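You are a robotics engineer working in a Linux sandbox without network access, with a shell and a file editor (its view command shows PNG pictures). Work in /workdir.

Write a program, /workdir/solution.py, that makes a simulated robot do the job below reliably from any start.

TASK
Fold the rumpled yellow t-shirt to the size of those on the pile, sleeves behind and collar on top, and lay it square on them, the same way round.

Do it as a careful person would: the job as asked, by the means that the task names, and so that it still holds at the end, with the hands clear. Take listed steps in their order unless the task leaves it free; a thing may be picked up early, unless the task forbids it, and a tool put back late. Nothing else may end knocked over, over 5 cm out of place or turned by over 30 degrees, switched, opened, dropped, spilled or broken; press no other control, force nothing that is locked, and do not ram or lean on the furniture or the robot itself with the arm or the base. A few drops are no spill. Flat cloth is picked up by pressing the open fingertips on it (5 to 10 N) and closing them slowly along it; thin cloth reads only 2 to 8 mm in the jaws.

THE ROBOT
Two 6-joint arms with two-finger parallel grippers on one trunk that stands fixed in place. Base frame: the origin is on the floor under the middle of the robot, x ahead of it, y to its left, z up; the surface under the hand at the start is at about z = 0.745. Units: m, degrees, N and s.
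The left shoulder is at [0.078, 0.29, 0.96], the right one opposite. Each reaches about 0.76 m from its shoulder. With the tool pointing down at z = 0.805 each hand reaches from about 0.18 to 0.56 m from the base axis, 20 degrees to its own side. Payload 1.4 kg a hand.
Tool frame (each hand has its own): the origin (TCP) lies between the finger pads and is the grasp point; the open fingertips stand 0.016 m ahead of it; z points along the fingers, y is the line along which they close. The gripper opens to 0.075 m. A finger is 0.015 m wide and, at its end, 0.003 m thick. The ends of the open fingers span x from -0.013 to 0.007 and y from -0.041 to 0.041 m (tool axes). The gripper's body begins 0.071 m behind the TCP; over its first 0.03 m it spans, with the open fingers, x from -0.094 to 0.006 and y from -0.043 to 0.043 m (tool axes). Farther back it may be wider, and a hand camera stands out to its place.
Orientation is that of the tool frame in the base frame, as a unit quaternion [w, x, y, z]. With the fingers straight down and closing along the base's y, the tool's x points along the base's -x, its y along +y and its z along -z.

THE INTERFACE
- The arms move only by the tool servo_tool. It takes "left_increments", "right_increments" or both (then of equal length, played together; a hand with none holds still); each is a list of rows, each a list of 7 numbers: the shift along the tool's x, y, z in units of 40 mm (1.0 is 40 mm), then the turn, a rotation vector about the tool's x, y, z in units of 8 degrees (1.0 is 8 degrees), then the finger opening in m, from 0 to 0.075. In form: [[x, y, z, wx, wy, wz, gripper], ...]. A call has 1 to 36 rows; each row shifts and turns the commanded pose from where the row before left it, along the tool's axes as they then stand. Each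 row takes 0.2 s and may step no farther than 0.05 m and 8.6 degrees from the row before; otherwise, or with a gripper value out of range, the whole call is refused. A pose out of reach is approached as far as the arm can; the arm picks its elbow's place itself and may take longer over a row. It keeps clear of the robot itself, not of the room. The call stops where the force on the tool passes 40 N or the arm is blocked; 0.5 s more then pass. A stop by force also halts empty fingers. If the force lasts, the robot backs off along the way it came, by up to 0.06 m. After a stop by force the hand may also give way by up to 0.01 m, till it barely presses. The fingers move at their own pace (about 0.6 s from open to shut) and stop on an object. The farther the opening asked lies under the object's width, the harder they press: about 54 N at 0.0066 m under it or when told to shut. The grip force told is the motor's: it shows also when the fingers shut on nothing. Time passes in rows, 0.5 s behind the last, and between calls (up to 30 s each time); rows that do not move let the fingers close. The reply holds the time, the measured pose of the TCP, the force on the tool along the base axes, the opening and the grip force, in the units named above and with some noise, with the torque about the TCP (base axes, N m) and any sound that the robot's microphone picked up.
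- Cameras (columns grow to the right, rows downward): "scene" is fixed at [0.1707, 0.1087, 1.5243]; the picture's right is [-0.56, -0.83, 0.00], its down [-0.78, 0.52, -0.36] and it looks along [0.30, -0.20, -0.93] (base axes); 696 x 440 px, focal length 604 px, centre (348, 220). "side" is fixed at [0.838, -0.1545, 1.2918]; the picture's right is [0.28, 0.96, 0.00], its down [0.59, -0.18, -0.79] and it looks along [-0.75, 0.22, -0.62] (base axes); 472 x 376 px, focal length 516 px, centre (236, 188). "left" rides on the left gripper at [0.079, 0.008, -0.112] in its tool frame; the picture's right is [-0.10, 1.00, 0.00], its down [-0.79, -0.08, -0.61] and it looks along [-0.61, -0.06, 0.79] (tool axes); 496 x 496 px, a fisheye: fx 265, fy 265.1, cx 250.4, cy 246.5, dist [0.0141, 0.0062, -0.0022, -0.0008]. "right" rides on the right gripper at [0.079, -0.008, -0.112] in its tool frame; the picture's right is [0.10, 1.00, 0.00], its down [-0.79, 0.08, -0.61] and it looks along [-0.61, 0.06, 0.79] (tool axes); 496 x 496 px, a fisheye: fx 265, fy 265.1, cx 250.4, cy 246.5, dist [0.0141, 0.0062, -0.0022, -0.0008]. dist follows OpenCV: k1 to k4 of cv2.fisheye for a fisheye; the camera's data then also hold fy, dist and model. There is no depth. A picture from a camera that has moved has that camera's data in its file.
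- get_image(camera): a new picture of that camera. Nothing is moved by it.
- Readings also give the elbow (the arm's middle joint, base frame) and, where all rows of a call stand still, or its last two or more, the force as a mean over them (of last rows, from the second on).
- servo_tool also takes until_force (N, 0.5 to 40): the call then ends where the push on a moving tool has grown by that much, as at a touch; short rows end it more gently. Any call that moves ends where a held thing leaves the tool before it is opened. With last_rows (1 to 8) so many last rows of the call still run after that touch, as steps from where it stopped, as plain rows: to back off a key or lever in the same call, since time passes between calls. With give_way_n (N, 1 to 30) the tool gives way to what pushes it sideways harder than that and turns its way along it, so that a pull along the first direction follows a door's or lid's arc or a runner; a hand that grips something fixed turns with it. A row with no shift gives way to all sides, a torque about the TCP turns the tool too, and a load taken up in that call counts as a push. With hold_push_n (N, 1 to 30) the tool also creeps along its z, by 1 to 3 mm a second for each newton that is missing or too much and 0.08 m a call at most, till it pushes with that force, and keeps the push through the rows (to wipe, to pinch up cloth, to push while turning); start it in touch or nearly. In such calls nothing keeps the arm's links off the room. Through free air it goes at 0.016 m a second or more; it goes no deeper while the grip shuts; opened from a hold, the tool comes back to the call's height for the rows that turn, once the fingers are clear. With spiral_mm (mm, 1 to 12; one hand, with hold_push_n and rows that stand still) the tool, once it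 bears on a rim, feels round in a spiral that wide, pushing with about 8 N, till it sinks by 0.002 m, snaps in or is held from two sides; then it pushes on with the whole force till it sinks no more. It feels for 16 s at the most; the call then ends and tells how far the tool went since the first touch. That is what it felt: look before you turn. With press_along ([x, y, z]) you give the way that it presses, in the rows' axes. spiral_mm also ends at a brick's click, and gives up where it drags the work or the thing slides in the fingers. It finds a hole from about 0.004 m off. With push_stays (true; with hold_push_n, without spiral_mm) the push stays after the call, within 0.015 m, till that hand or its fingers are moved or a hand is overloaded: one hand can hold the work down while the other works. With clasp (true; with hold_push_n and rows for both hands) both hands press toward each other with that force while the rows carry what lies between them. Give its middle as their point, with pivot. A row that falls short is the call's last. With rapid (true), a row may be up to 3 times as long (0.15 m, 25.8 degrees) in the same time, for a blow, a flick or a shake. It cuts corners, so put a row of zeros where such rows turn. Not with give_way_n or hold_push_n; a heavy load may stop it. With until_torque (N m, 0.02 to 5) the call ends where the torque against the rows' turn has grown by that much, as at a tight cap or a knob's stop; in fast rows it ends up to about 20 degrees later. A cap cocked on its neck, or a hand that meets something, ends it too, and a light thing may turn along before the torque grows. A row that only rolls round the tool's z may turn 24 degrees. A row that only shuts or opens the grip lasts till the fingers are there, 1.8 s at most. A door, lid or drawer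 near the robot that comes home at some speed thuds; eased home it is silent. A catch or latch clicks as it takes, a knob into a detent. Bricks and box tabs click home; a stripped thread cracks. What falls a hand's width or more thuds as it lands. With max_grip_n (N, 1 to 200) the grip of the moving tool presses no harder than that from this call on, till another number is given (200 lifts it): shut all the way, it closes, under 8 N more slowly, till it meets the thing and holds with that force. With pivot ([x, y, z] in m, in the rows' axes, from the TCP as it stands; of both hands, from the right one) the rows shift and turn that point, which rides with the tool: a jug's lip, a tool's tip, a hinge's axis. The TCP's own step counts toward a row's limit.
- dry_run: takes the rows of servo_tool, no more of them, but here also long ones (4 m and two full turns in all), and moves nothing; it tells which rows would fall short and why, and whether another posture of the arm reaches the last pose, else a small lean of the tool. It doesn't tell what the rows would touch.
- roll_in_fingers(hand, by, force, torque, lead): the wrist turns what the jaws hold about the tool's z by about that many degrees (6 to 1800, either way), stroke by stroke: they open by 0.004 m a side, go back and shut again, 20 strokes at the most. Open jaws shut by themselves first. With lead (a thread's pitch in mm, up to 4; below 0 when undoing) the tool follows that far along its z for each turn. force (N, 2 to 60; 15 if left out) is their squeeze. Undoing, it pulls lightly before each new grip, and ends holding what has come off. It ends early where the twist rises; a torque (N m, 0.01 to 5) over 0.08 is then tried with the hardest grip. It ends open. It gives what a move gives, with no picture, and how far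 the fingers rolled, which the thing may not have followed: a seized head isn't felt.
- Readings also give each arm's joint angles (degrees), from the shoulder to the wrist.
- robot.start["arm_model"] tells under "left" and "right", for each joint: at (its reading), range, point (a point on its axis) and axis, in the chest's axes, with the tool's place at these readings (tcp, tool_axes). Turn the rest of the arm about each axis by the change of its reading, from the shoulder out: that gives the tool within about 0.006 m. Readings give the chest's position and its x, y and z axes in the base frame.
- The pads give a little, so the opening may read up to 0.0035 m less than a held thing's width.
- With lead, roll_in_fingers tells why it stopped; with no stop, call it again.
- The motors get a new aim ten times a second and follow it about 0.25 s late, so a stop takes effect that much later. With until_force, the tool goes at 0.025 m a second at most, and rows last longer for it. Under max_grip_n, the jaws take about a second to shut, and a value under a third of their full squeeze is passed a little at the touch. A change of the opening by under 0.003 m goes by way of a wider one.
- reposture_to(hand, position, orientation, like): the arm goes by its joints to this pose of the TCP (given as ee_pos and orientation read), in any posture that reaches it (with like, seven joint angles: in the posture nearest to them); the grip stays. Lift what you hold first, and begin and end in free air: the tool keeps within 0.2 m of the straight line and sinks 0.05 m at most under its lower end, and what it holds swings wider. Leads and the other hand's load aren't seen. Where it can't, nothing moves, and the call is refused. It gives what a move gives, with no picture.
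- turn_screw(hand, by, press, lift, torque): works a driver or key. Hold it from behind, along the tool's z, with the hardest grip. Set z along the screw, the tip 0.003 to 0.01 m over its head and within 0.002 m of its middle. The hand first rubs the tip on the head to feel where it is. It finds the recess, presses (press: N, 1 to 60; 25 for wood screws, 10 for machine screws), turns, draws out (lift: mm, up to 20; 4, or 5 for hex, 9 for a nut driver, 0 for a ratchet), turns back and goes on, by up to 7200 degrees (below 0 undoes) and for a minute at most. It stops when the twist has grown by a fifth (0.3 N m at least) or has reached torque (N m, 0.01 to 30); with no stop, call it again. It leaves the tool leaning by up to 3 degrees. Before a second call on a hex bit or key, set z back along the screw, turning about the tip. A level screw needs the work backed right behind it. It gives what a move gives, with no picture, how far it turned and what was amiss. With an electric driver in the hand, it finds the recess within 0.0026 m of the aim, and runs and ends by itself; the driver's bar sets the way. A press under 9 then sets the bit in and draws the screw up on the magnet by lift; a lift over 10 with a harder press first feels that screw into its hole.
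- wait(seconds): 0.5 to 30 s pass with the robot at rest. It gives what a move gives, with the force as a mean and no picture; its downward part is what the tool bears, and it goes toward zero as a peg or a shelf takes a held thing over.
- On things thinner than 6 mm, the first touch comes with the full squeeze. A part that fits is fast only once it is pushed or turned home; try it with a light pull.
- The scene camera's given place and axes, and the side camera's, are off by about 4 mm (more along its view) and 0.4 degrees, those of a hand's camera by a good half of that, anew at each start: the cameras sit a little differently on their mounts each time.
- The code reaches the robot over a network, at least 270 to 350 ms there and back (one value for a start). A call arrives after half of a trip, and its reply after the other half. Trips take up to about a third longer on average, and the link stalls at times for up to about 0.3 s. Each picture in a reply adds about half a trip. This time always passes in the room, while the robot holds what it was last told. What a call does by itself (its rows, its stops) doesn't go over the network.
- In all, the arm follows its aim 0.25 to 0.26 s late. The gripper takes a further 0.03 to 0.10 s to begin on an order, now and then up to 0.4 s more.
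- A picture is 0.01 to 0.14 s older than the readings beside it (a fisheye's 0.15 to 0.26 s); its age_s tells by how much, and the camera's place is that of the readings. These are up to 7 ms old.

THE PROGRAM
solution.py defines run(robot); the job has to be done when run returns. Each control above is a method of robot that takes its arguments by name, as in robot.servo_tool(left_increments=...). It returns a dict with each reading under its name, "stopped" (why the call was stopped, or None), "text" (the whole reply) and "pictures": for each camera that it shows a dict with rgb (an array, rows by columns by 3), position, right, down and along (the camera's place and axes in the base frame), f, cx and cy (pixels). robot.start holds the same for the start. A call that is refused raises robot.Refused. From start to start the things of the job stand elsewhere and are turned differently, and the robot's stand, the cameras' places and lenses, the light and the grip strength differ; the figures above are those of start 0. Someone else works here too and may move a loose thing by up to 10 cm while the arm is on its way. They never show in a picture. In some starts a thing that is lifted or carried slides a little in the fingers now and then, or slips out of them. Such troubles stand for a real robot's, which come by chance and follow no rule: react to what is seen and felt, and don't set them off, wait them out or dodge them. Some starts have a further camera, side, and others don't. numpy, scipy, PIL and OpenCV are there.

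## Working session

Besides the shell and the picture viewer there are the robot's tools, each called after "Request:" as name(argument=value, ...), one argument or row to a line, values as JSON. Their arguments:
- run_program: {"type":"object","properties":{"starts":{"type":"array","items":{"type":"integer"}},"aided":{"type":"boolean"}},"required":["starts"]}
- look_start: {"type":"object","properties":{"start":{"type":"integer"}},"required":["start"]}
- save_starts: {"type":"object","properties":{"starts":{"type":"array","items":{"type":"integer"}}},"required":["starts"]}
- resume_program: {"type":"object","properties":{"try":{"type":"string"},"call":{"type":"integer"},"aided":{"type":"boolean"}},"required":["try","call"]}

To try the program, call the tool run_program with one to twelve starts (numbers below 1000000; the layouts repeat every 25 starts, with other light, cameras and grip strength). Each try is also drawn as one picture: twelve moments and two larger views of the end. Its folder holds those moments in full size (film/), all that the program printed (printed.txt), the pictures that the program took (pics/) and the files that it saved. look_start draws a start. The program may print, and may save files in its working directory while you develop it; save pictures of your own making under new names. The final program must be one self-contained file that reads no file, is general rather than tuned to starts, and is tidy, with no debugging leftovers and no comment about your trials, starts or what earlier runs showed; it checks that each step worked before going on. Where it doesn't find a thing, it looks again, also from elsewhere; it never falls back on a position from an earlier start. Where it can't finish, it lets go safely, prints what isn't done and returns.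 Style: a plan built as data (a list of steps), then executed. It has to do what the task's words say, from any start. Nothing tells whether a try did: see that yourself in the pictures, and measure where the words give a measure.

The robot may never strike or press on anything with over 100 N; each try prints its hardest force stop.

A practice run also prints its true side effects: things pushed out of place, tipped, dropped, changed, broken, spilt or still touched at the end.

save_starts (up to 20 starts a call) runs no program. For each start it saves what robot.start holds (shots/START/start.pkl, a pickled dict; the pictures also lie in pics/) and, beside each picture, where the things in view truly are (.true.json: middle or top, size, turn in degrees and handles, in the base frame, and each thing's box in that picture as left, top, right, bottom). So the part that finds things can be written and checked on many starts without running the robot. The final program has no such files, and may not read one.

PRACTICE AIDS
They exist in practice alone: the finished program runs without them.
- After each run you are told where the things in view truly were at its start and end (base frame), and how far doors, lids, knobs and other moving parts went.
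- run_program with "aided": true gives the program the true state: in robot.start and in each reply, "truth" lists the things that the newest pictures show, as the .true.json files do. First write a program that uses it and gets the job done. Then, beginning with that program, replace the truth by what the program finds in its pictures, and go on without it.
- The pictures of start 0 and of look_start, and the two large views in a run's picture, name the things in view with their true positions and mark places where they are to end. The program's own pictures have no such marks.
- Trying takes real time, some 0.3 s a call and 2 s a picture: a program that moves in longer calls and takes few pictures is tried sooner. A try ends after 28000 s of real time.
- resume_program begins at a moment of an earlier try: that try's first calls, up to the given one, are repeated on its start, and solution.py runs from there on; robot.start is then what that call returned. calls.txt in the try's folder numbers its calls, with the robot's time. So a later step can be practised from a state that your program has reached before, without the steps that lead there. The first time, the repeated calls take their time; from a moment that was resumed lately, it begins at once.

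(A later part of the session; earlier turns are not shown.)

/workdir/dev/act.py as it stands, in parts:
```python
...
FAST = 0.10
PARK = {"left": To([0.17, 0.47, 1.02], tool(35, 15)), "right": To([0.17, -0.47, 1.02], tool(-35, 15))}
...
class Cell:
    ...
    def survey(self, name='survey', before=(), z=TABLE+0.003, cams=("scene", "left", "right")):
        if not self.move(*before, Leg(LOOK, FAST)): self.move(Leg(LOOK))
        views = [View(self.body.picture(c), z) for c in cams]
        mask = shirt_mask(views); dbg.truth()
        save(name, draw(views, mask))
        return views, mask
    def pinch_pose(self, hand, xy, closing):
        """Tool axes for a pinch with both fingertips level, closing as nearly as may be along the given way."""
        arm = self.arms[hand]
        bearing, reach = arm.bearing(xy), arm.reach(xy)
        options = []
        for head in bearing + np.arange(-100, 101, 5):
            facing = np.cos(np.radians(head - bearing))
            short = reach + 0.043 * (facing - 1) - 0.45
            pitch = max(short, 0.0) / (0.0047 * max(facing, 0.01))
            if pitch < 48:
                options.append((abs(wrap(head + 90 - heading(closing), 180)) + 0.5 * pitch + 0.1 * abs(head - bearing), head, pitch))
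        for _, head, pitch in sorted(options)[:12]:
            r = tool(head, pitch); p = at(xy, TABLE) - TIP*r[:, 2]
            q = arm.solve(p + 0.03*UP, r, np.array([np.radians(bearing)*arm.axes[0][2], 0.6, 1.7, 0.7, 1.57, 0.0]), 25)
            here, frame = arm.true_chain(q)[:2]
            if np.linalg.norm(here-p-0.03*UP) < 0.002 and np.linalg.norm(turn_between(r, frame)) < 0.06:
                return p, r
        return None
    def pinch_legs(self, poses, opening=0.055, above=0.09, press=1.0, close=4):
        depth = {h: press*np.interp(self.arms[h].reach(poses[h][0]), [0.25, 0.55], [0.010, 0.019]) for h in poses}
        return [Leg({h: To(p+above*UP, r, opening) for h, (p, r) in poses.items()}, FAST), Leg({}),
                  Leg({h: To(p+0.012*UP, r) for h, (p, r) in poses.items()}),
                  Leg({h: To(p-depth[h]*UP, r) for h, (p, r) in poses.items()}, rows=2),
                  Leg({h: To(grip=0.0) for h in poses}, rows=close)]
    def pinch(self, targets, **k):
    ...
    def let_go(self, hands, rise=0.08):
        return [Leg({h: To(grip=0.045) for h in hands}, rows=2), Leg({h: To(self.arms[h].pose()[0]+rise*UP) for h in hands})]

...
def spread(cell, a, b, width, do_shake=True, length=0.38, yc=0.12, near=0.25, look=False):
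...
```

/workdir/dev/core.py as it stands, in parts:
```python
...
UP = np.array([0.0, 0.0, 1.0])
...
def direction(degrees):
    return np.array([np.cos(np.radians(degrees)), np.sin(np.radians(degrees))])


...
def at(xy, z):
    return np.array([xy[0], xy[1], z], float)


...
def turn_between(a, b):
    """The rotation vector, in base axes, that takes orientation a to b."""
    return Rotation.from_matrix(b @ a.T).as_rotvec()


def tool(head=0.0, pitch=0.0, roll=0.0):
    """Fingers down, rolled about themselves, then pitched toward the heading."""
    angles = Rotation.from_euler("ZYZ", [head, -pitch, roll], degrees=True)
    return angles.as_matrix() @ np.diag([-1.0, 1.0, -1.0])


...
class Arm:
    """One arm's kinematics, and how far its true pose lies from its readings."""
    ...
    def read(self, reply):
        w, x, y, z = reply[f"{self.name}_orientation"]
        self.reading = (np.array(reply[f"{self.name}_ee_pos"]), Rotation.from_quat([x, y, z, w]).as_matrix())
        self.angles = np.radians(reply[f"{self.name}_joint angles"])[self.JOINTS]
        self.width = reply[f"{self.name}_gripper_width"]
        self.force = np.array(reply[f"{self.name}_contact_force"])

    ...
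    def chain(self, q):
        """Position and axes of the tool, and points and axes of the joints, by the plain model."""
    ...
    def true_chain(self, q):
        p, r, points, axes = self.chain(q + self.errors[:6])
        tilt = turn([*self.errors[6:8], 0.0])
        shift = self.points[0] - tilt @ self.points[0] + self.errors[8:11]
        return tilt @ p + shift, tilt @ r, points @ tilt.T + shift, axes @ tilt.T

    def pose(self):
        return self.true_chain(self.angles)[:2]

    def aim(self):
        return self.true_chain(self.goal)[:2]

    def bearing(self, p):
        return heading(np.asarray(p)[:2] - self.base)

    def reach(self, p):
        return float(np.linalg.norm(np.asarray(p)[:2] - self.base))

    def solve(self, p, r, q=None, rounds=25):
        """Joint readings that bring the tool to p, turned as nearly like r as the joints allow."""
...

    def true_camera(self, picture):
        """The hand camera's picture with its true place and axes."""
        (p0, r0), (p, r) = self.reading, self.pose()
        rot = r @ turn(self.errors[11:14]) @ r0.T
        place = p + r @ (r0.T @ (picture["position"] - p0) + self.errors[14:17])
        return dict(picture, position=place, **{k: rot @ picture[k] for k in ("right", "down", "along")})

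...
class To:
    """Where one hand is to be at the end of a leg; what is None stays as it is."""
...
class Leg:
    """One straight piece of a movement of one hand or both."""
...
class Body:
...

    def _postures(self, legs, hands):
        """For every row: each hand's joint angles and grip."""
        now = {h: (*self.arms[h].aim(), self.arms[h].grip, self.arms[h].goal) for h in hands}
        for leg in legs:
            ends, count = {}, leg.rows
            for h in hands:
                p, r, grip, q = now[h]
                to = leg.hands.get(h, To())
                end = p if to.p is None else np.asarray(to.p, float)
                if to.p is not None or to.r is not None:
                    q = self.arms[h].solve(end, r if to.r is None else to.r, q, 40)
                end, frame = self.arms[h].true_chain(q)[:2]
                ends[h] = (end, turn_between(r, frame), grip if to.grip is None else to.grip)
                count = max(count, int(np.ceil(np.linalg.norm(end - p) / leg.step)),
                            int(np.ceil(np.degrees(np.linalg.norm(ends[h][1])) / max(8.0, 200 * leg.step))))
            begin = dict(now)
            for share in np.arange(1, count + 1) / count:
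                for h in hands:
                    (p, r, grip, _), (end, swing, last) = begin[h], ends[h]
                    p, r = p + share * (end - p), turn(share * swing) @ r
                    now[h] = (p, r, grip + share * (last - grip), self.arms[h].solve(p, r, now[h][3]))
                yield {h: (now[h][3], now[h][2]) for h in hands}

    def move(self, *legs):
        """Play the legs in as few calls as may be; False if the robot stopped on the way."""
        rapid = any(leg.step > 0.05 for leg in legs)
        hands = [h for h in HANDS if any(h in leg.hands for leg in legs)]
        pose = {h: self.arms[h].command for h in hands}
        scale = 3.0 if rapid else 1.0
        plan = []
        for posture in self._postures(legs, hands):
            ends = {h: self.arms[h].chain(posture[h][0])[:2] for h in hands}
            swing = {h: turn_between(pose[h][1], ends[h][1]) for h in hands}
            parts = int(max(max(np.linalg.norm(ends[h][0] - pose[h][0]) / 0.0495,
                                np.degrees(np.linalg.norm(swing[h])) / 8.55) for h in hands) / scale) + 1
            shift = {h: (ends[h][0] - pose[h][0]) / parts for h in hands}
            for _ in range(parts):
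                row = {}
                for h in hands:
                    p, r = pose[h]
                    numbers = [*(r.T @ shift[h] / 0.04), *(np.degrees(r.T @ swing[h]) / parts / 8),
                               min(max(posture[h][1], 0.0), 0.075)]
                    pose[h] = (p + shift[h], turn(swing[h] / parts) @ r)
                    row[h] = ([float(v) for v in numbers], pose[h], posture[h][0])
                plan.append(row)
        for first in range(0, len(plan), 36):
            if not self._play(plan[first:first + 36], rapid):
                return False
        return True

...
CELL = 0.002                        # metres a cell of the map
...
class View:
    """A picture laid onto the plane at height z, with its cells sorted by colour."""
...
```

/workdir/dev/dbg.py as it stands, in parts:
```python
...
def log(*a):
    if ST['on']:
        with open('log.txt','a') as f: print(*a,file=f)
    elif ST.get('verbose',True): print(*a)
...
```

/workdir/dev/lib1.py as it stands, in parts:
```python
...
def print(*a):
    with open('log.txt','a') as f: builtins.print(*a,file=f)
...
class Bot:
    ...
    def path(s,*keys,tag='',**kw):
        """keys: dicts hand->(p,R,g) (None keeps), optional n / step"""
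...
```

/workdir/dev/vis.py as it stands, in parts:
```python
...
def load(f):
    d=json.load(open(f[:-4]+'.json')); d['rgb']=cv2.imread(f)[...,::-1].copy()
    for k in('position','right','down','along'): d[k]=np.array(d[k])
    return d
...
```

View /workdir/pics/v.jpg

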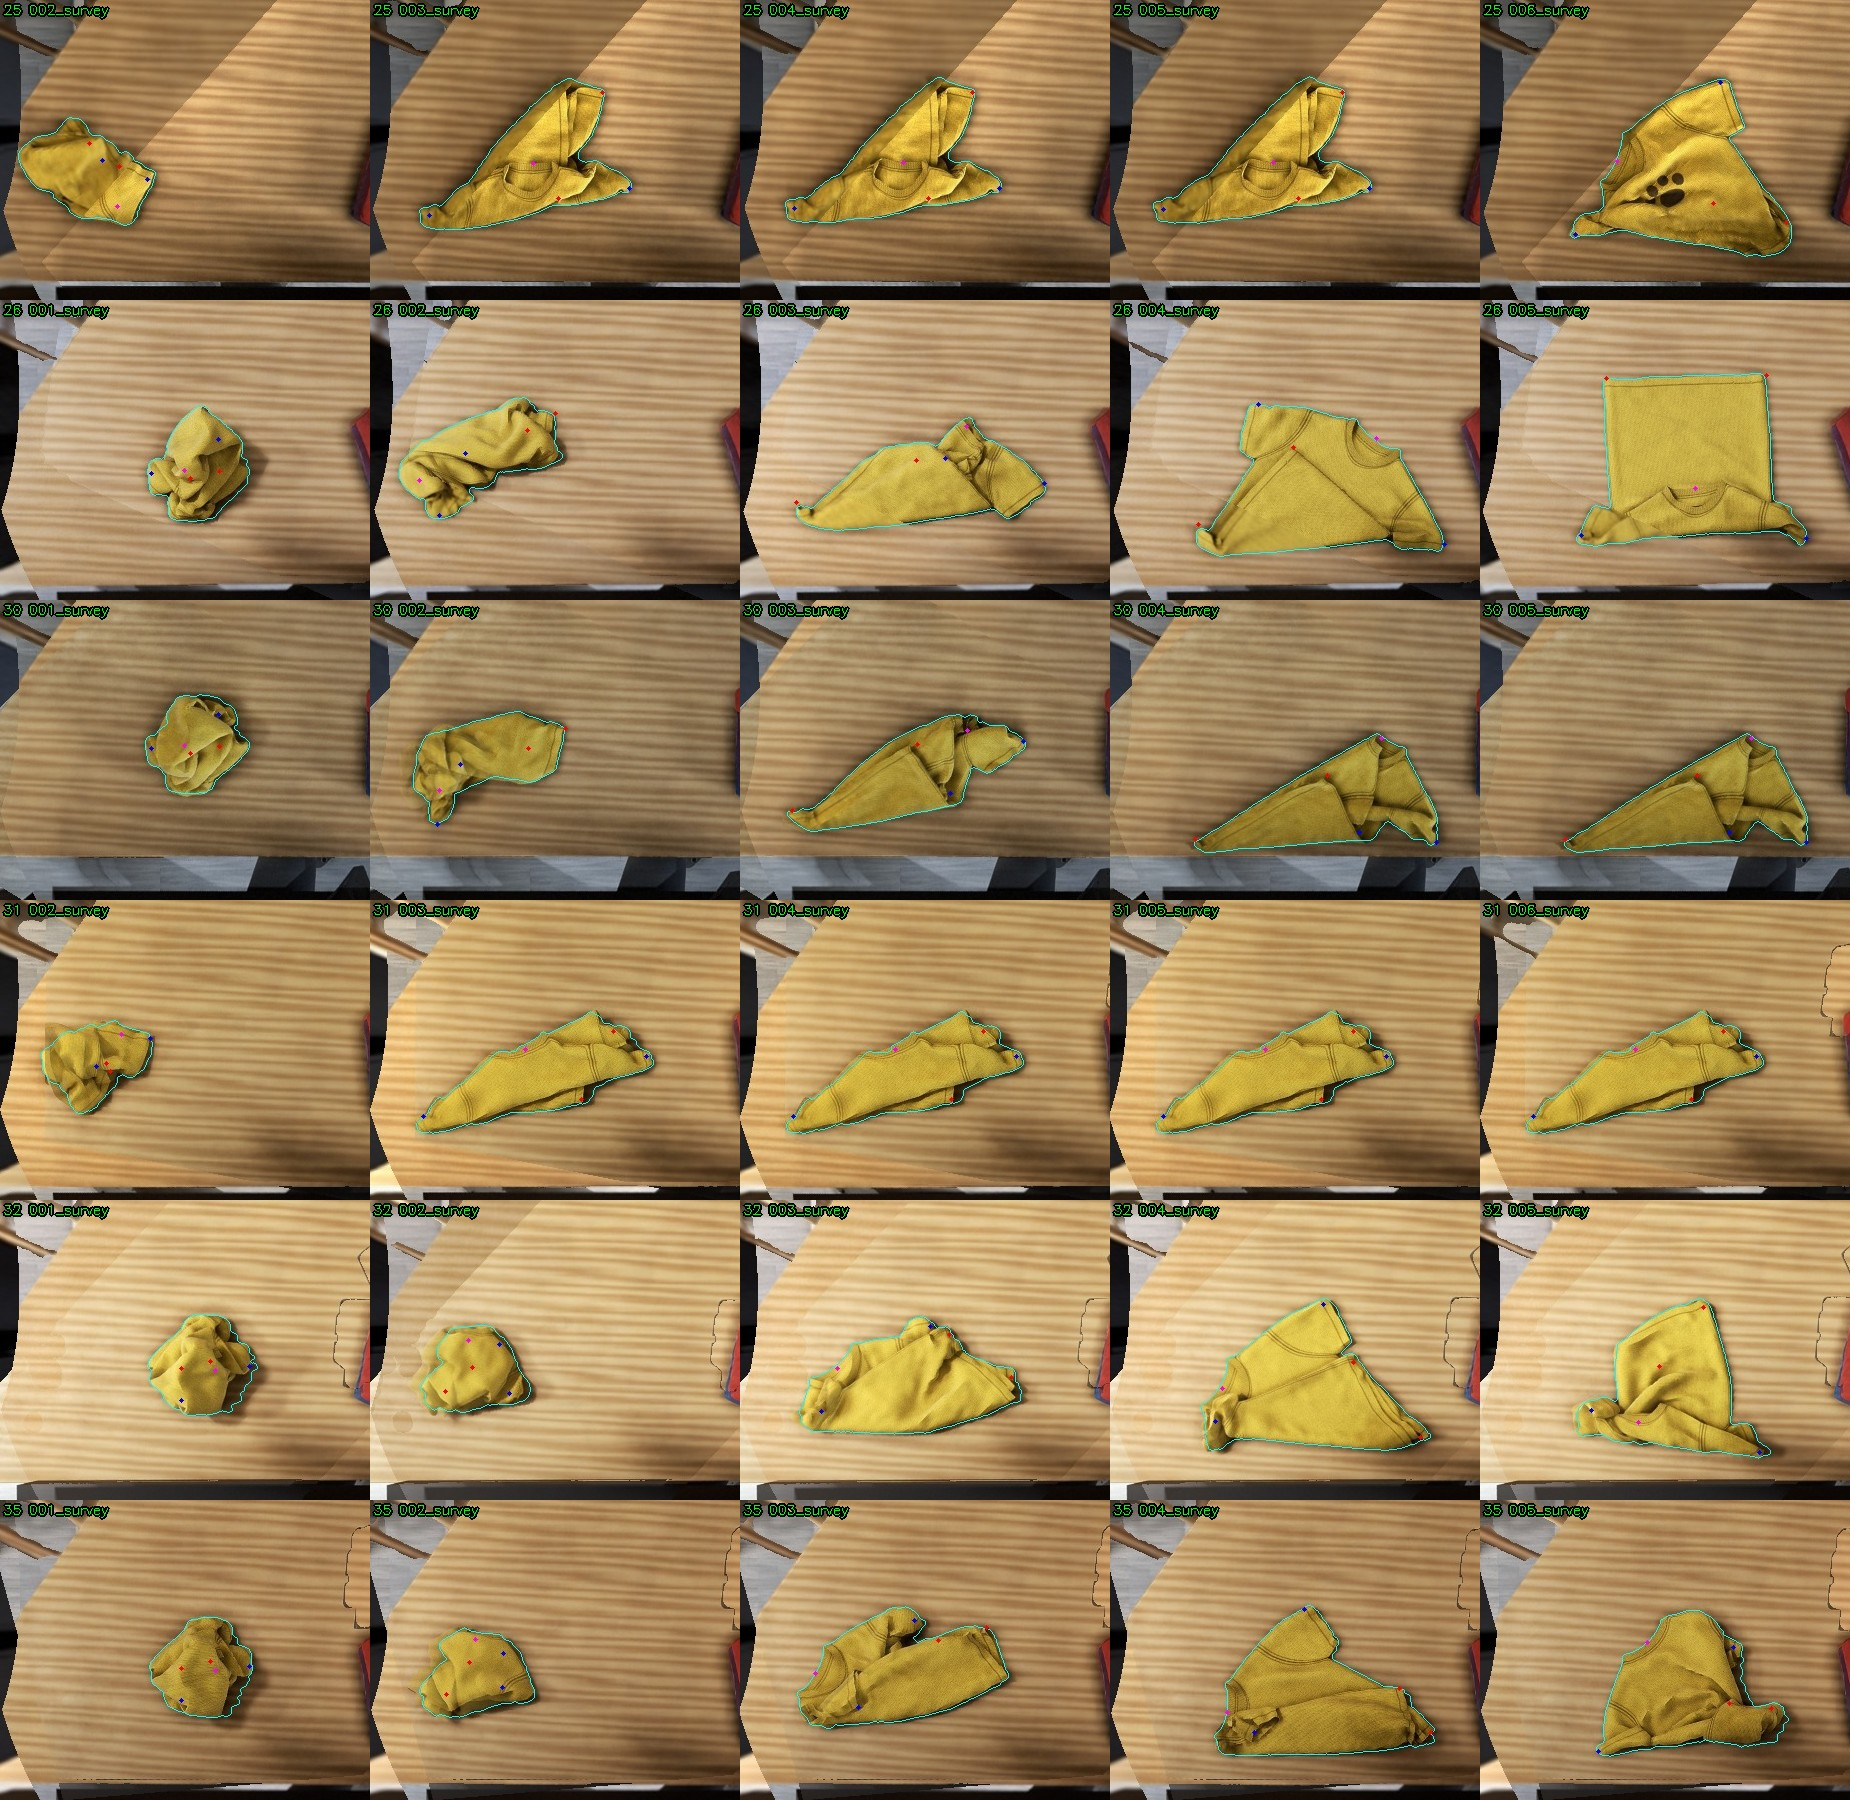

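```bash
cd /workdir; for s in 25 30 31; do echo == $s; grep -v -E "pic |grain|learn|saved|truth" runs/008_start$s/log.txt | cut -c1-330 | tail -22; done
```

```text
== 25
#31 [407s t=59.8] n=14 | l [0.28, 0.409, 0.813] e[0, 0, 0] F[-5, 0, 20] w54.6 | r [0.532, 0.081, 0.778] e[0, 0, 0] F[-2, -1, 3] w55.3
   TXT ["left hand out of reach, approached as far as the arm can: row 8 (row 8: the arm would meet the robot's body; short by 0.004 m and 1.0 degrees)"]
#32 [422s t=64.6] n=19 | l [0.528, 0.345, 1.105] e[58, 10, -70] F[-4, -1, -3] w0.0 | r [0.473, -0.091, 1.167] e[3, 3, -8] F[-2, -3, -3] w0.0
#33 [427s t=68.7] n=16 | l [0.238, 0.33, 0.766] e[-12, -5, -19] F[2, -1, 0] w0.0 | r [0.249, -0.096, 0.786] e[-1, -1, 1] F[-2, -2, 3] w0.0
#34 [432s t=72.0] n=10 | l [0.409, 0.383, 1.041] e[0, 0, 0] F[-6, -3, -5] w0.0 | r [0.372, -0.158, 1.092] e[0, 0, 0] F[-4, -1, -3] w0.0
   TXT ['left hand out of reach, approached as far as the arm can: row 10 (row 10: joint 4 at its end (1 is at the shoulder); short by 0.008 m and 2.0 degrees)']
#35 [434s t=73.2] n=2 | l [0.373, 0.37, 1.103] e[3, 0, 3] F[0, 1, 0] w0.0 | r [0.371, -0.16, 1.098] e[1, 0, -2] F[0, 1, -1] w0.0
width 0.40406602768420435
pinch {'left': ([0.298, 0.426], 25), 'right': ([0.527, 0.093], -148)}
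#39 [450s t=77.4] n=13 | l [0.288, 0.412, 0.785] e[0, 0, 0] F[0, 2, -2] w53.3 | r [0.53, 0.085, 0.774] e[0, 0, 0] F[-5, -2, 0] w55.0
   TXT ['stopped in row 9 (left hand): the force on the tool passed its limit at 40 N (the readings are from after the stop); the commanded pose is now the measured one']
#40 [465s t=82.2] n=19 | l [0.475, 0.334, 1.175] e[5, -1, 0] F[-2, -1, -3] w0.0 | r [0.466, -0.096, 1.183] e[-4, -1, 8] F[-2, -2, -4] w0.0
#41 [471s t=86.3] n=16 | l [0.251, 0.334, 0.785] e[1, -1, 0] F[1, 0, 1] w0.0 | r [0.255, -0.091, 0.792] e[5, 3, 7] F[-2, -3, 2] w0.0
#42 [475s t=89.8] n=10 | l [0.374, 0.369, 1.095] e[4, -1, -5] F[-1, -2, -3] w0.0 | r [0.369, -0.161, 1.101] e[-1, -1, 1] F[2, 3, 2] w0.0
area 0.05928
width 0.3789856050747485
pinch {'left': ([0.297, 0.428], 27), 'right': ([0.544, 0.141], -86)}
#46 [557s t=100.5] n=14 | l [0.292, 0.425, 0.76] e[-5, -3, 9] F[-3, -3, 11] w4.3 | r [0.54, 0.145, 0.765] e[7, 8, 28] F[-2, -3, 2] w2.5
#47 [605s t=104.3] n=14 | l [0.478, 0.318, 1.168] e[8, -7, -7] F[-3, -1, -4] w4.1 | r [0.467, -0.083, 1.184] e[-3, 2, 9] F[-3, 0, -3] w2.7
#51 [664s t=109.8] n=16 | l [0.253, 0.321, 0.786] e[3, -4, 1] F[0, -1, 2] w4.1 | r [0.262, -0.074, 0.794] e[12, 11, 9] F[-2, -1, 0] w2.5
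#52 [691s t=113.2] n=10 | l [0.369, 0.368, 1.094] e[-1, -2, -6] F[-4, -3, -6] w0.0 | r [0.371, -0.161, 1.099] e[1, -1, -1] F[-3, 0, -4] w0.0
area 0.08628799999999999
== 30
#25 [457s t=57.1] n=13 | l [0.452, 0.173, 0.765] e[0, -1, 19] F[-3, 1, 10] w5.0
#26 [525s t=63.9] n=29 | l [0.3, 0.406, 0.787] e[0, -4, 2] F[-3, -2, 2] w5.0 | r [0.223, -0.401, 1.051] e[3, -1, 1] F[1, -1, 2] w0.0
#27 [594s t=71.8] n=10 | l [0.367, 0.369, 1.095] e[-3, -1, -5] F[-4, -2, -5] w0.0 | r [0.37, -0.161, 1.1] e[0, -1, 0] F[0, 0, 0] w0.0
length 0.4924640368450842
width 0.4531693988049008
pinch {'left': ([0.286, 0.422], -11), 'right': ([0.434, -0.006], -174)}
#31 [622s t=78.6] n=18 | l [0.286, 0.427, 0.762] e[0, 4, 11] F[0, 1, 9] w3.1 | r [0.434, -0.003, 0.759] e[0, 3, 15] F[-6, -7, 6] w4.0
#32 [671s t=82.9] n=15 | l [0.469, 0.346, 1.174] e[-1, 1, -1] F[-2, 0, -2] w3.1 | r [0.472, -0.1, 1.172] e[2, 5, -3] F[-1, -1, -4] w4.0
#33 [710s t=87.0] n=16 | l [0.252, 0.346, 0.79] e[2, 1, 5] F[-1, 0, 2] w3.1 | r [0.254, -0.105, 0.786] e[4, 0, 1] F[2, 1, 1] w4.0
#34 [731s t=90.3] n=11 | l [0.368, 0.366, 1.099] e[-2, -4, -1] F[-4, -2, -4] w0.0 | r [0.371, -0.156, 1.094] e[1, 4, -6] F[-3, -3, -6] w0.0
area 0.059123999999999996
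width 0.392493273595868
pinch {'left': ([0.234, 0.348], 11), 'right': ([0.43, 0.008], -91)}
#38 [740s t=94.4] n=22 | l [0.254, 0.346, 0.889] e[0, 0, 0] F[0, -1, 1] w55.5 | r [0.426, 0.008, 0.853] e[0, 0, 0] F[7, 5, 1] w55.5
   TXT ["left hand out of reach, approached as far as the arm can: row 6 (row 6: the arm would meet the robot's body; short by 0.046 m and 19.0 degrees)"]
#39 [743s t=97.8] n=11 | l [0.471, 0.319, 1.174] e[1, -6, -1] F[-2, 2, -3] w0.0 | r [0.467, -0.086, 1.173] e[-3, -1, -2] F[5, 3, 6] w0.0
#43 [754s t=103.2] n=33 | l [0.608, 0.315, 1.129] e[0, 0, 0] F[-6, 3, 0] w0.0 | r [0.663, -0.083, 1.138] e[0, 0, 0] F[-8, -4, -4] w0.0
   TXT ["left hand out of reach, approached as far as the arm can: row 14 (row 14: the arm can't take that pose from this posture; short by 0.009 m and 24.0 degrees)"]
#44 [758s t=106.1] n=10 | l [0.588, 0.323, 1.186] e[0, 0, 0] F[1, 0, -1] w35.7 | r [0.609, -0.097, 1.19] e[0, 0, 0] F[2, 0, 2] w36.0
   TXT ["left hand out of reach, approached as far as the arm can: row 6 (row 6: the arm can't take that pose from this posture; short by 0.038 m and 14.0 degrees)"]
#45 [762s t=109.6] n=12 | l [0.37, 0.37, 1.098] e[0, 0, -2] F[2, 0, 2] w0.0 | r [0.372, -0.161, 1.102] e[2, -1, 2] F[6, 2, 6] w0.0
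area 0.059204
== 31
pinch {'left': ([0.273, 0.425], 22), 'right': ([0.403, -0.0], -178)}
#31 [487s t=67.0] n=13 | l [0.299, 0.4, 0.917] e[0, 0, 0] F[0, 0, 3] w54.7 | r [0.395, -0.039, 0.913] e[0, 0, 0] F[-2, -1, -1] w55.5
   TXT ["left hand out of reach, approached as far as the arm can: row 4 (row 4: the arm would meet the robot's body; short by 0.004 m and 1.0 degrees)", "stopped in row 5 (left hand): the arm was blocked (arm near the robot's body); the commanded pose is now the measured one"]
#32 [492s t=71.6] n=18 | l [0.474, 0.343, 1.163] e[4, -2, -12] F[-2, 1, -2] w0.0 | r [0.47, -0.105, 1.179] e[0, 0, 4] F[-3, -1, -3] w0.0
#33 [497s t=75.8] n=16 | l [0.24, 0.347, 0.782] e[-10, 2, -3] F[2, -2, 0] w0.0 | r [0.254, -0.105, 0.79] e[4, 0, 5] F[-2, -2, 3] w0.0
#34 [502s t=79.6] n=11 | l [0.369, 0.37, 1.088] e[-1, 0, -12] F[-3, -1, -3] w0.0 | r [0.372, -0.16, 1.098] e[2, 0, -2] F[-5, -2, -6] w0.0
width 0.4451874752955208
pinch {'left': ([0.272, 0.426], 24), 'right': ([0.402, -0.0], -174)}
#38 [512s t=83.3] n=13 | l [0.288, 0.401, 0.9] e[0, 0, 0] F[0, 2, 2] w55.1 | r [0.399, -0.032, 0.903] e[0, 0, 0] F[-3, -1, -1] w54.7
   TXT ["left hand out of reach, approached as far as the arm can: row 4 (row 4: the arm would meet the robot's body; short by 0.008 m and 2.0 degrees)", "stopped in row 5 (left hand): the arm was blocked (arm near the robot's body); the commanded pose is now the measured one"]
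#39 [517s t=87.9] n=18 | l [0.471, 0.347, 1.165] e[1, 2, -10] F[-4, 0, -3] w0.0 | r [0.469, -0.105, 1.179] e[-1, 0, 4] F[-4, -3, -5] w0.0
#40 [522s t=92.1] n=16 | l [0.242, 0.346, 0.783] e[-8, 1, -2] F[1, -2, 3] w0.0 | r [0.256, -0.106, 0.789] e[6, -1, 4] F[1, 0, 3] w0.0
#41 [526s t=95.7] n=11 | l [0.368, 0.37, 1.092] e[-2, 0, -8] F[-3, -3, -3] w0.0 | r [0.372, -0.161, 1.1] e[2, -1, 0] F[-2, -1, -4] w0.0
area 0.051444
width 0.38175870684004887
pinch {'left': ([0.274, 0.425], 22), 'right': ([0.474, 0.101], -92)}
#45 [535s t=99.6] n=14 | l [0.286, 0.402, 0.903] e[0, 0, 0] F[-1, 0, 1] w55.1 | r [0.447, 0.055, 0.897] e[0, 0, 0] F[-13, -17, 1] w54.7
   TXT ["left hand out of reach, approached as far as the arm can: row 5 (row 5: the arm would meet the robot's body; short by 0.012 m and 4.0 degrees)", "stopped in row 6 (left hand): the arm was blocked (arm near the robot's body); the commanded pose is now the measured one"]
#46 [541s t=104.5] n=19 | l [0.472, 0.327, 1.165] e[2, 2, -10] F[-3, 0, -2] w0.0 | r [0.473, -0.075, 1.144] e[3, 10, -31] F[-3, -2, -3] w0.0
#50 [553s t=110.3] n=16 | l [0.242, 0.325, 0.783] e[-8, 0, -2] F[1, -1, 3] w0.0 | r [0.261, -0.058, 0.762] e[11, 27, -23] F[3, -1, 6] w0.0
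#51 [557s t=113.4] n=9 | l [0.367, 0.37, 1.093] e[-3, 0, -7] F[-5, -2, -5] w0.0 | r [0.372, -0.145, 1.066] e[2, 15, -34] F[-1, 0, -3] w0.0
area 0.051336
```

```bash
cd /workdir; SC=2 LAST=2 BOX="(110,350,80,390)" python3 dev/surv.py 008 26 32 35; grep -v -E "pic |grain|learn|saved|truth" runs/008_start26/log.txt | cut -c1-230
```

```text
#1 [3s t=1.8] n=5 | l [0.17, 0.473, 1.017] e[0, 3, -3] F[-1, -3, -3] w0.0 | r [0.17, -0.47, 1.018] e[0, 0, -2] F[0, 4, -4] w0.0
#3 [7s t=5.1] n=9 | l [0.369, 0.371, 1.098] e[-1, 1, -2] F[-1, 1, -2] w0.0 | r [0.368, -0.162, 1.101] e[-2, -2, 1] F[-1, -2, -2] w0.0
#6 [28s t=11.1] n=5 | l [0.25, 0.26, 0.962] e[0, 0, 2] F[2, 0, 2] w0.0 | r [0.3, -0.282, 0.959] e[0, -2, -1] F[1, 0, 0] w0.0
#9 [43s t=15.9] n=6 | l [0.549, 0.201, 0.917] e[-1, 1, -3] F[-4, 2, -2] w0.0 | r [0.529, -0.122, 0.92] e[-1, -2, 0] F[-4, -2, 0] w0.0
#12 [57s t=20.6] n=6 | l [0.362, 0.16, 0.958] e[2, 0, -2] F[3, -1, 1] w0.0 | r [0.298, -0.079, 0.898] e[-2, 1, -2] F[4, 3, 1] w0.0
errors left 4 [-1.2  1.   1.   2.9 -0.4 -1.5  0.1 -0.5] [ 9. -3.  1.]
errors right 4 [ 0.3  0.4 -0.4  2.7 -0.3 -0.5 -0.1 -0.1] [ 9. -3. -3.]
#15 [68s t=25.3] n=6 | l [0.369, 0.371, 1.101] e[-1, 1, 1] F[-3, -2, -5] w0.0 | r [0.37, -0.159, 1.096] e[0, 1, -4] F[-4, -1, -6] w0.0
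pinch {'left': ([0.37, 0.222], -10)}
#19 [205s t=36.0] n=12 | l [0.372, 0.225, 0.761] e[2, 2, 13] F[-3, 1, 11] w6.7
#20 [322s t=43.0] n=30 | l [0.301, 0.408, 0.785] e[1, -2, 0] F[-2, -1, 1] w4.1 | r [0.219, -0.402, 1.051] e[-1, -2, 1] F[1, -1, 1] w0.0
#21 [366s t=46.8] n=10 | l [0.37, 0.366, 1.102] e[0, -4, 2] F[2, 0, 2] w0.0 | r [0.367, -0.16, 1.099] e[-3, 0, -1] F[-4, -2, -3] w0.0
length 0.3301663112784916
pinch {'left': ([0.474, 0.191], -148)}
#25 [445s t=57.9] n=13 | l [0.475, 0.187, 0.759] e[1, -4, 13] F[-2, 0, 5] w5.0
#26 [512s t=64.9] n=30 | l [0.297, 0.406, 0.785] e[-3, -4, 0] F[-1, -2, 2] w5.0 | r [0.227, -0.4, 1.052] e[7, 0, 2] F[2, 1, 2] w0.0
#27 [535s t=68.3] n=10 | l [0.367, 0.368, 1.098] e[-3, -2, -2] F[-3, -2, -4] w0.0 | r [0.369, -0.163, 1.103] e[-1, -3, 3] F[-4, -1, -6] w0.0
length 0.4790939724963489
width 0.45204682112331745
pinch {'left': ([0.291, 0.404], -3), 'right': ([0.35, -0.044], -175)}
#31 [713s t=85.2] n=18 | l [0.29, 0.405, 0.761] e[-1, 1, 10] F[-1, 1, 9] w4.1 | r [0.353, -0.042, 0.762] e[2, 2, 15] F[-1, -1, 6] w4.8
#32 [755s t=89.1] n=15 | l [0.467, 0.342, 1.171] e[-3, -3, -4] F[-2, -2, -4] w3.8 | r [0.469, -0.101, 1.172] e[-1, 4, -3] F[-3, -1, -4] w4.8
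#33 [783s t=93.3] n=16 | l [0.254, 0.343, 0.787] e[4, -2, 2] F[2, 0, 0] w3.8 | r [0.253, -0.102, 0.789] e[3, 3, 4] F[0, 1, 0] w4.8
#34 [820s t=101.4] n=11 | l [0.368, 0.369, 1.099] e[-2, -1, -1] F[-3, -1, -5] w0.0 | r [0.37, -0.158, 1.099] e[0, 2, -1] F[-4, -2, -4] w0.0
area 0.09604399999999999
width 0.41856913972442267
pinch {'left': ([0.489, 0.233], -74), 'right': ([0.24, -0.104], 142)}
#38 [899s t=113.2] n=15 | l [0.493, 0.235, 0.759] e[5, 3, 13] F[-5, 1, 5] w2.6 | r [0.24, -0.098, 0.761] e[0, 6, 11] F[-1, 1, 9] w5.0
#39 [930s t=116.8] n=13 | l [0.47, 0.325, 1.175] e[0, 0, 0] F[-2, -1, -3] w2.6 | r [0.468, -0.082, 1.172] e[-2, 3, -3] F[-2, 0, -2] w4.8
#43 [973s t=122.6] n=16 | l [0.255, 0.32, 0.785] e[5, -5, 0] F[3, -1, 0] w2.6 | r [0.253, -0.085, 0.788] e[3, 0, 3] F[2, 1, 0] w4.8
#44 [1013s t=130.5] n=10 | l [0.369, 0.37, 1.098] e[-1, 0, -2] F[-3, -2, -5] w0.0 | r [0.372, -0.158, 1.095] e[2, 2, -5] F[-2, -1, -3] w0.0
area 0.11047599999999999
```

View /workdir/pics/v.jpg

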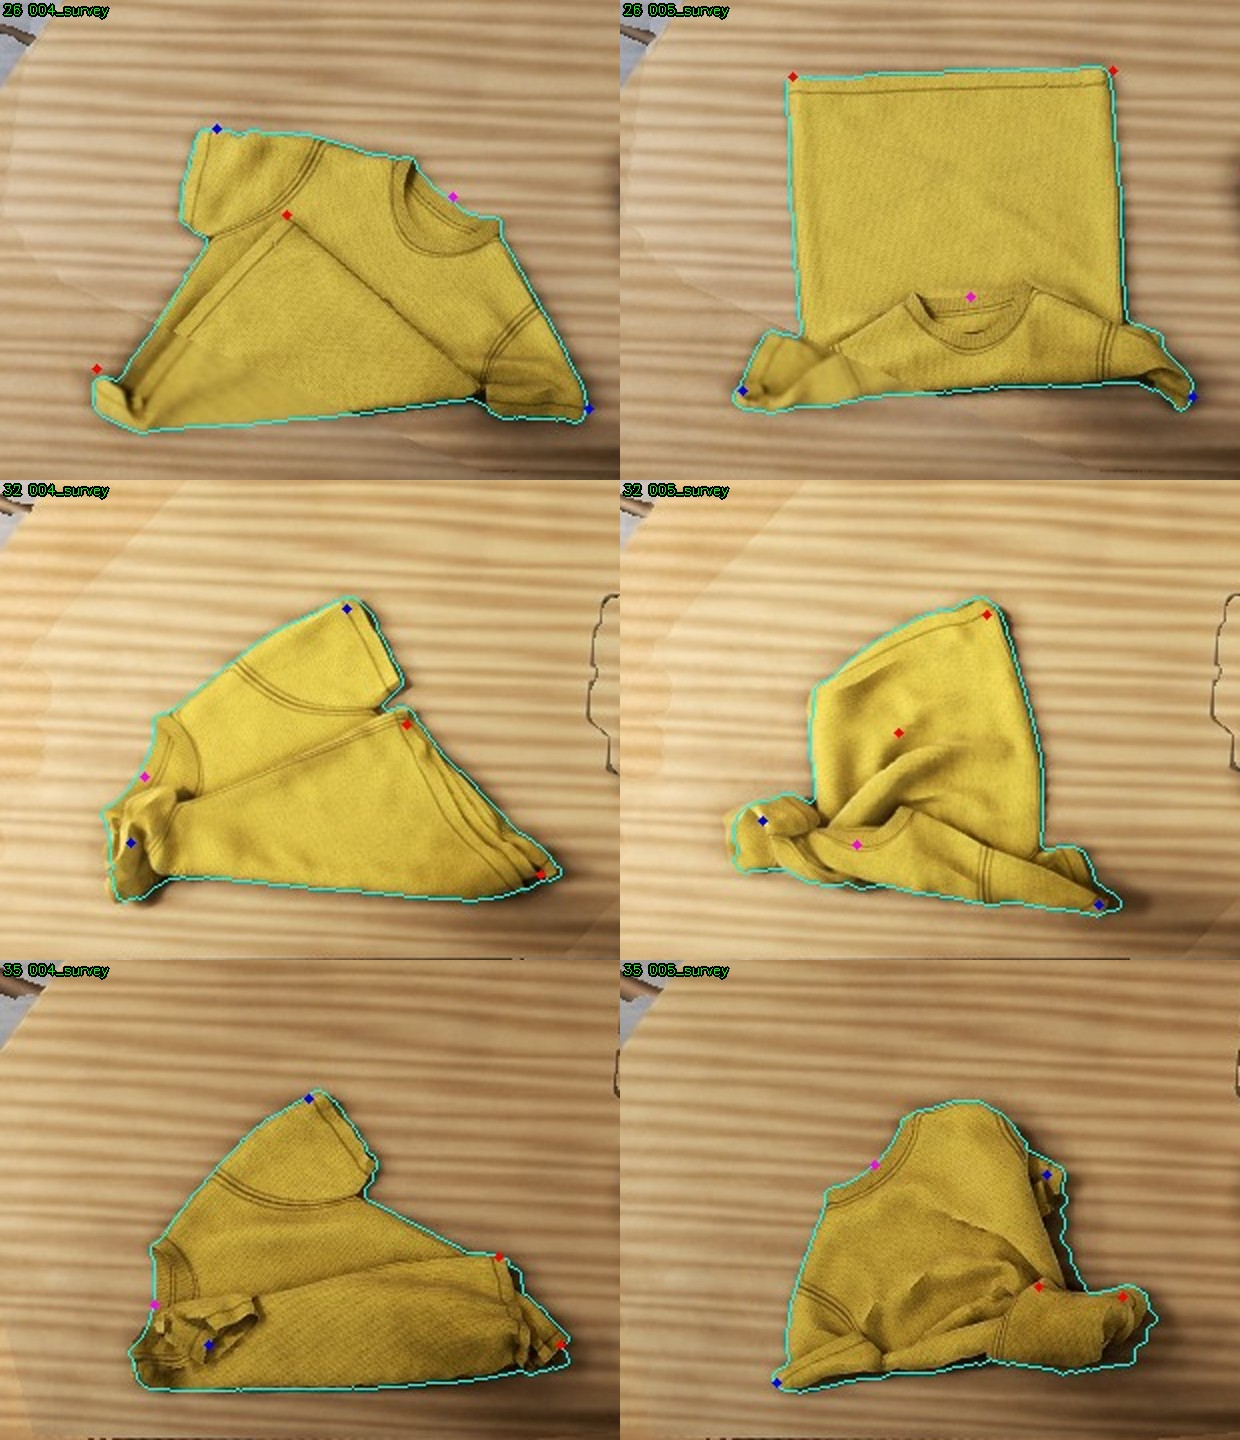

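```bash
cd /workdir; cat > solution.py <<'E'
import sys,os,time,pickle,re
sys.path.insert(0,'/workdir/dev')
from act import *
def rows_to(pose, targets):
    rows=[]
    for p,r in targets:
        p0,r0=pose
        rows.append([*(r0.T@(p-p0)/0.04),*(np.degrees(r0.T@turn_between(r0,r))/8),0.055]); pose=(p,r)
    return [[float(v) for v in r] for r in rows]
def run(robot):
    c=Cell(robot); arm=c.arms['left']
    log('cpus',os.cpu_count(),{k:v for k,v in os.environ.items() if 'THREAD' in k},cv2.getNumThreads())
    t=time.process_time(),time.thread_time(),time.time()
    for _ in range(10): arm.solve(np.array([0.4,0.2,0.8]),tool(10,10),None,40)
    log('ik',time.process_time()-t[0],time.thread_time()-t[1],time.time()-t[2])
    t=time.process_time(),time.thread_time(),time.time()
    View(robot.start['pictures']['left'])
    log('view',time.process_time()-t[0],time.thread_time()-t[1],time.time()-t[2])
    c.move(Leg({'right':PARK['right'],'left':To([0.42,0.3,0.9],tool(0,0))},FAST))
    out=[]
    for y in (0.45,0.3,0.15,0.0):
      for off in (-100,-75,-50,-25,0,25,50,75,100):
        for pitch,z in ((0,0.755),(0,0.86),(-20,0.755),(25,0.755)):
            xs=np.arange(0.40,0.119,-0.01)
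            hd=lambda x: arm.bearing([x,y])+off
            T=[(np.array([x,y,z]),tool(hd(x),pitch)) for x in xs]
            try:
                rep=robot.dry_run(left_increments=rows_to(arm.command,T)); txt=rep['text']
            except Exception as e: txt='EXC '+str(e)
            out.append((y,off,pitch,z,txt))
    pickle.dump(out,open('dry.pkl','wb'))
    log(out[0]); log(out[4*4]); log({k:v for k,v in rep.items() if k!='pictures'})
E
```

```text
(no output)
```

Request:
run_program(
  starts=[0],
  aided=true,
)

```text
start 0: the program ran to its end; ended at 50 s after 145 calls; force stops 0; side effects: none; picture: runs/009_start0/film.png
truly, at the start (base frame, m): small yellow t-shirt middle [0.385, 0.145, 0.779], its own corners (two of the hem, then the upper outer ends) [[0.317, 0.145, 0.747], [0.374, 0.146, 0.746], [0.415, 0.051, 0.746], [0.327, 0.227, 0.751]], the middle of its top edge [0.477, 0.139, 0.746], 21% lying open; folded red t-shirt middle [0.363, -0.279, 0.776], turned -106.0 degrees; folded blue t-shirt middle [0.361, -0.275, 0.755], turned -109.0 degrees
truly, at the end (base frame, m): small yellow t-shirt middle [0.385, 0.145, 0.779], its own corners (two of the hem, then the upper outer ends) [[0.317, 0.145, 0.747], [0.374, 0.146, 0.746], [0.415, 0.051, 0.746], [0.327, 0.227, 0.751]], the middle of its top edge [0.477, 0.139, 0.746], 21% lying open; folded red t-shirt middle [0.363, -0.279, 0.776], turned -106.0 degrees; folded blue t-shirt middle [0.361, -0.275, 0.755], turned -109.0 degrees
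```

```bash
cd /workdir; cut -c1-900 runs/009_start0/log.txt
```

```text
cpus 2 {'OPENBLAS_NUM_THREADS': '1', 'OMP_NUM_THREADS': '1'} 2
ik 0.030044069000000007 0.03004653299999993 0.030271530151367188
view 0.07409693100000003 0.073673388 0.07440710067749023
#1 [2s t=1.7] n=4 | l [0.417, 0.3, 0.899] e[-3, 0, -1] F[-6, 0, -1] w75.1 | r [0.165, -0.468, 1.019] e[-5, 2, -1] F[0, 3, -4] w75.1
(0.45, -100, 0, 0.755, "left hand would fall short: row 20, 21, 22, 23, 24, 25, 26, 27, 28, 29 (row 20: the arm would meet the robot's body; short by 0.01 m and 2.0 degrees; no clear posture reaches the last pose from here)")
(0.45, 0, 0, 0.755, "left hand would fall short: row 25, 26, 27, 28, 29 (row 25: the arm would meet the robot's body; short by 0.005 m and 1.0 degrees; no clear posture reaches the last pose from here; it does with the tool turned by [-14.0, 6.0, 0.0] degrees about the base axes)")
{'stopped': None, 'text': "left hand would fall short: row 14, 15, 16, 17, 18, 19, 20, 21, 22, 23, 24, 25, 26, 27, 28, 29 (row 14: the arm would meet the robot's body; short by 0.009 m and 1.0 degrees; no clear posture reaches the last pose from here)", 'left hand would fall short': "row 14, 15, 16, 17, 18, 19, 20, 21, 22, 23, 24, 25, 26, 27, 28, 29 (row 14: the arm would meet the robot's body; short by 0.009 m and 1.0 degrees; no clear posture reaches the last pose from here)", 'truth': [{'name': 'small yellow t-shirt', 'centre': [0.385, 0.145, 0.779], 'corners': [[0.408, 0.035, 0.754], [0.487, 0.121, 0.747], [0.347, 0.245, 0.751], [0.279, 0.162, 0.758]], 'top_z': 0.865, 'own_corners': [[0.317, 0.145, 0.747], [0.374, 0.146, 0.746], [0.415, 0.051, 0.746], [0.327, 0.227, 0.751]], 'lies_open': 0.21, 'neck': [0.477, 0.139, 0.746]}, {'name': 'folded red t-shirt', 'centre': [0.363, -0.279, 0.
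```

```bash
cd /workdir; python3 - <<'E'
import pickle,re,numpy as np
out=pickle.load(open('runs/009_start0/dry.pkl','rb'))
xs=np.arange(0.40,0.119,-0.01)
D={}
for y,off,pitch,z,txt in out:
    m=re.search(r'row (\d+): ([^;]*)',txt)
    D[(pitch,z,y,off)]=(f"{xs[int(m.group(1))-1]:.2f}"+('b' if 'body' in m.group(2) else 'j') if m else ' ok  ')
for pz in ((0,0.755),(0,0.86),(-20,0.755),(25,0.755)):
    print(pz,'first failing x; columns head-bearing',(-100,-75,-50,-25,0,25,50,75,100))
    for y in (0.45,0.3,0.15,0.0): print(y,[D[(*pz,y,o)] for o in (-100,-75,-50,-25,0,25,50,75,100)])
E
cat runs/008_start26/calls.txt | sed -n '28,47p'
```

```text
(0, 0.755) first failing x; columns head-bearing (-100, -75, -50, -25, 0, 25, 50, 75, 100)
0.45 ['0.21b', '0.19b', '0.16b', '0.16b', '0.16b', ' ok  ', '0.18b', '0.22b', '0.23b']
0.3 ['0.23b', '0.22b', '0.21b', '0.19b', '0.20b', '0.19b', '0.21b', '0.22b', '0.23b']
0.15 ['0.27b', '0.25b', '0.22b', '0.22b', '0.20b', '0.19b', '0.17b', '0.19b', '0.21b']
0.0 ['0.27b', '0.26b', '0.24b', '0.22b', '0.21b', '0.20b', '0.18b', '0.17b', '0.20b']
(0, 0.86) first failing x; columns head-bearing (-100, -75, -50, -25, 0, 25, 50, 75, 100)
0.45 ['0.19b', '0.18b', '0.16b', '0.14b', '0.13b', ' ok  ', '0.17b', '0.20b', '0.19b']
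0.3 ['0.20b', '0.20b', '0.19b', '0.18b', '0.22b', '0.21b', '0.19b', '0.20b', '0.20b']
0.15 ['0.19b', '0.20b', '0.20b', '0.20b', '0.19b', '0.18b', '0.17b', '0.18b', '0.19b']
0.0 ['0.18b', '0.20b', '0.20b', '0.20b', '0.20b', '0.19b', '0.18b', '0.17b', '0.19b']
(-20, 0.755) first failing x; columns head-bearing (-100, -75, -50, -25, 0, 25, 50, 75, 100)
0.45 ['0.20b', '0.17b', '0.14b', '0.13b', ' ok  ', ' ok  ', '0.12b', '0.22b', '0.23b']
0.3 ['0.23b', '0.21b', '0.20b', '0.17b', '0.15b', '0.17b', '0.20b', '0.21b', '0.23b']
0.15 ['0.27b', '0.25b', '0.22b', '0.21b', '0.19b', '0.17b', '0.15b', '0.17b', '0.20b']
0.0 ['0.27b', '0.27b', '0.40j', '0.40j', '0.40j', '0.40j', '0.40j', '0.15b', '0.18b']
(25, 0.755) first failing x; columns head-bearing (-100, -75, -50, -25, 0, 25, 50, 75, 100)
0.45 ['0.22b', '0.22b', '0.20b', '0.30b', '0.29b', '0.24b', '0.22b', '0.22b', '0.23b']
0.3 ['0.23b', '0.23b', '0.25b', '0.29b', '0.30b', '0.29b', '0.26b', '0.23b', '0.23b']
0.15 ['0.24b', '0.24b', '0.22b', '0.23b', '0.28b', '0.30b', '0.30b', '0.28b', '0.24b']
0.0 ['0.24b', '0.24b', '0.23b', '0.22b', '0.23b', '0.29b', '0.30b', '0.30b', '0.27b']
28 68.7 s get_image
29 69.3 s get_image
30 69.9 s get_image
31 85.2 s servo_tool
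32 89.1 s servo_tool
33 93.3 s servo_tool
34 101.4 s servo_tool
35 101.8 s get_image
36 102.4 s get_image
37 103.0 s get_image
38 113.2 s servo_tool
39 116.8 s servo_tool
40 117.2 s get_image
41 117.8 s get_image
42 118.3 s get_image
43 122.6 s servo_tool
44 130.5 s servo_tool
45 130.9 s get_image
46 131.5 s get_image
47 132.1 s get_image
```

```bash
cd /workdir/dev; python3 - <<'E'
s=open('core.py').read()
a=s.index('    def _postures'); b=s.index('    def move(')
s=s[:a]+'''    def _postures(self, legs, hands):
        """For every row: each hand's joint angles and grip."""
        now = {h: (self.arms[h].goal, self.arms[h].grip) for h in hands}
        for leg in legs:
            tracks, count = {}, leg.rows
            for h in hands:
                arm, (q, grip), to = self.arms[h], now[h], leg.hands.get(h, To())
                p, r = arm.true_chain(q)[:2]
                last = q
                if to.p is not None or to.r is not None:
                    last = arm.posture(p if to.p is None else np.asarray(to.p, float), r if to.r is None else to.r)
                end, frame = arm.true_chain(last)[:2]
                angle = max(np.linalg.norm(turn_between(r, frame)), abs(last - q)[4:].max())
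                tracks[h] = (p, end, q, last, grip, grip if to.grip is None else to.grip)
                count = max(count, int(np.ceil(np.linalg.norm(end - p) / leg.step)),
                            int(np.ceil(np.degrees(angle) / max(8.0, 200 * leg.step))))
            for share in np.arange(1, count + 1) / count:
                for h, (p, end, q, last, grip, last_grip) in tracks.items():
                    between = q + share * (last - q)
                    frame = self.arms[h].true_chain(between)[1]
                    now[h] = (self.arms[h].solve(p + share * (end - p), frame, between), grip + share * (last_grip - grip))
                yield dict(now)

'''+s[b:]
s=s.replace('''    def true_camera(self, picture):''','''    def posture(self, p, r):
        """As solve, but starting from the posture that points the arm at p."""
        bearing = self.bearing(p)
        along = r[:, 2] @ at(direction(bearing), 0.0)
        level = tool(bearing, np.degrees(np.arctan2(along, -r[2, 2])))
        roll = np.arctan2(r[:, 0] @ level[:, 1], r[:, 0] @ level[:, 0])
        q = self.solve(p, level, np.array([np.radians(bearing) * self.axes[0][2], 0.6, 1.7, 0.7, 1.57, 0.0]), 12)
        q[5] += roll * np.sign(self.axes[5] @ self.frame[:, 2])
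        return self.solve(p, r, q, 30)

    def true_camera(self, picture):''')
open('core.py','w').write(s)
s=open('act.py').read()
s=s.replace("q = arm.solve(p + 0.03*UP, r, np.array([np.radians(bearing)*arm.axes[0][2], 0.6, 1.7, 0.7, 1.57, 0.0]), 25)","q = arm.posture(p + 0.03*UP, r)")
s=s.replace("            if pitch < 48:","            if pitch < 48 and (xy[0] > 0.28 or abs(head) < 25 + (xy[0] - 0.22) * 1000):")
s=s.replace("FAST), Leg({}),\n                  Leg({h: To(p+0.012*UP, r)","FAST), Leg({h: To(p+(above-0.01)*UP) for h, (p, r) in poses.items()}),\n                  Leg({h: To(p+0.012*UP, r)")
s=s.replace("Leg({h: To(grip=0.0) for h in poses}, rows=close)]","Leg({h: To(p-(depth[h]-0.002)*UP, r, 0.0) for h, (p, r) in poses.items()}, rows=close)]")
s=s.replace("Leg({h: To(grip=0.045) for h in hands}, rows=2), Leg({h: To(self.arms[h].pose()[0]+rise*UP) for h in hands})]","Leg({h: To(self.arms[h].aim()[0]+0.002*UP, grip=0.045) for h in hands}, rows=3), Leg({h: To(self.arms[h].pose()[0]+rise*UP) for h in hands})]")
open('act.py','w').write(s)
E
python3 - <<'E'
from core import *
import pickle,time
a=Arm('left',pickle.load(open('../shots/0/start.pkl','rb')))
rng=np.random.default_rng(0);bad=0;t=time.time()
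for i in range(200):
    q=rng.uniform([-1,0.1,0.6,-1.2,0.9,-1.95],[1,1.3,2.4,1.4,2.2,1.95]);p,r=a.chain(q)[:2]
    if a.reach(p)<0.2 or p[2]<0.74: continue
    q2=a.posture(p,r)
    if abs(q2-q).max()>0.03: bad+=1;print(np.degrees(q).round(),np.degrees(q2).round(),p.round(2))
print(bad,time.time()-t)
E
cat > ../solution.py <<'E'
import sys,os
sys.path.insert(0,'/workdir/dev')
from act import *
def run(robot):
    log('resumed keys',[k for k in robot.start if not k.startswith(('left','right'))])
    c=Cell(robot,('008_start26',47))
    a=(np.array([0.564-0.02,0.288-0.022]),(0,1)); b=(np.array([0.57-0.02,-0.033+0.022]),(0,1))
    legs,ok=spread(c,a,b,0.30,length=0.42,look=True,near=0.24)
    views,mask=c.survey(before=legs)
    log('area',mask.sum()*CELL**2)
E
```

```text
0 1.1886563301086426
```

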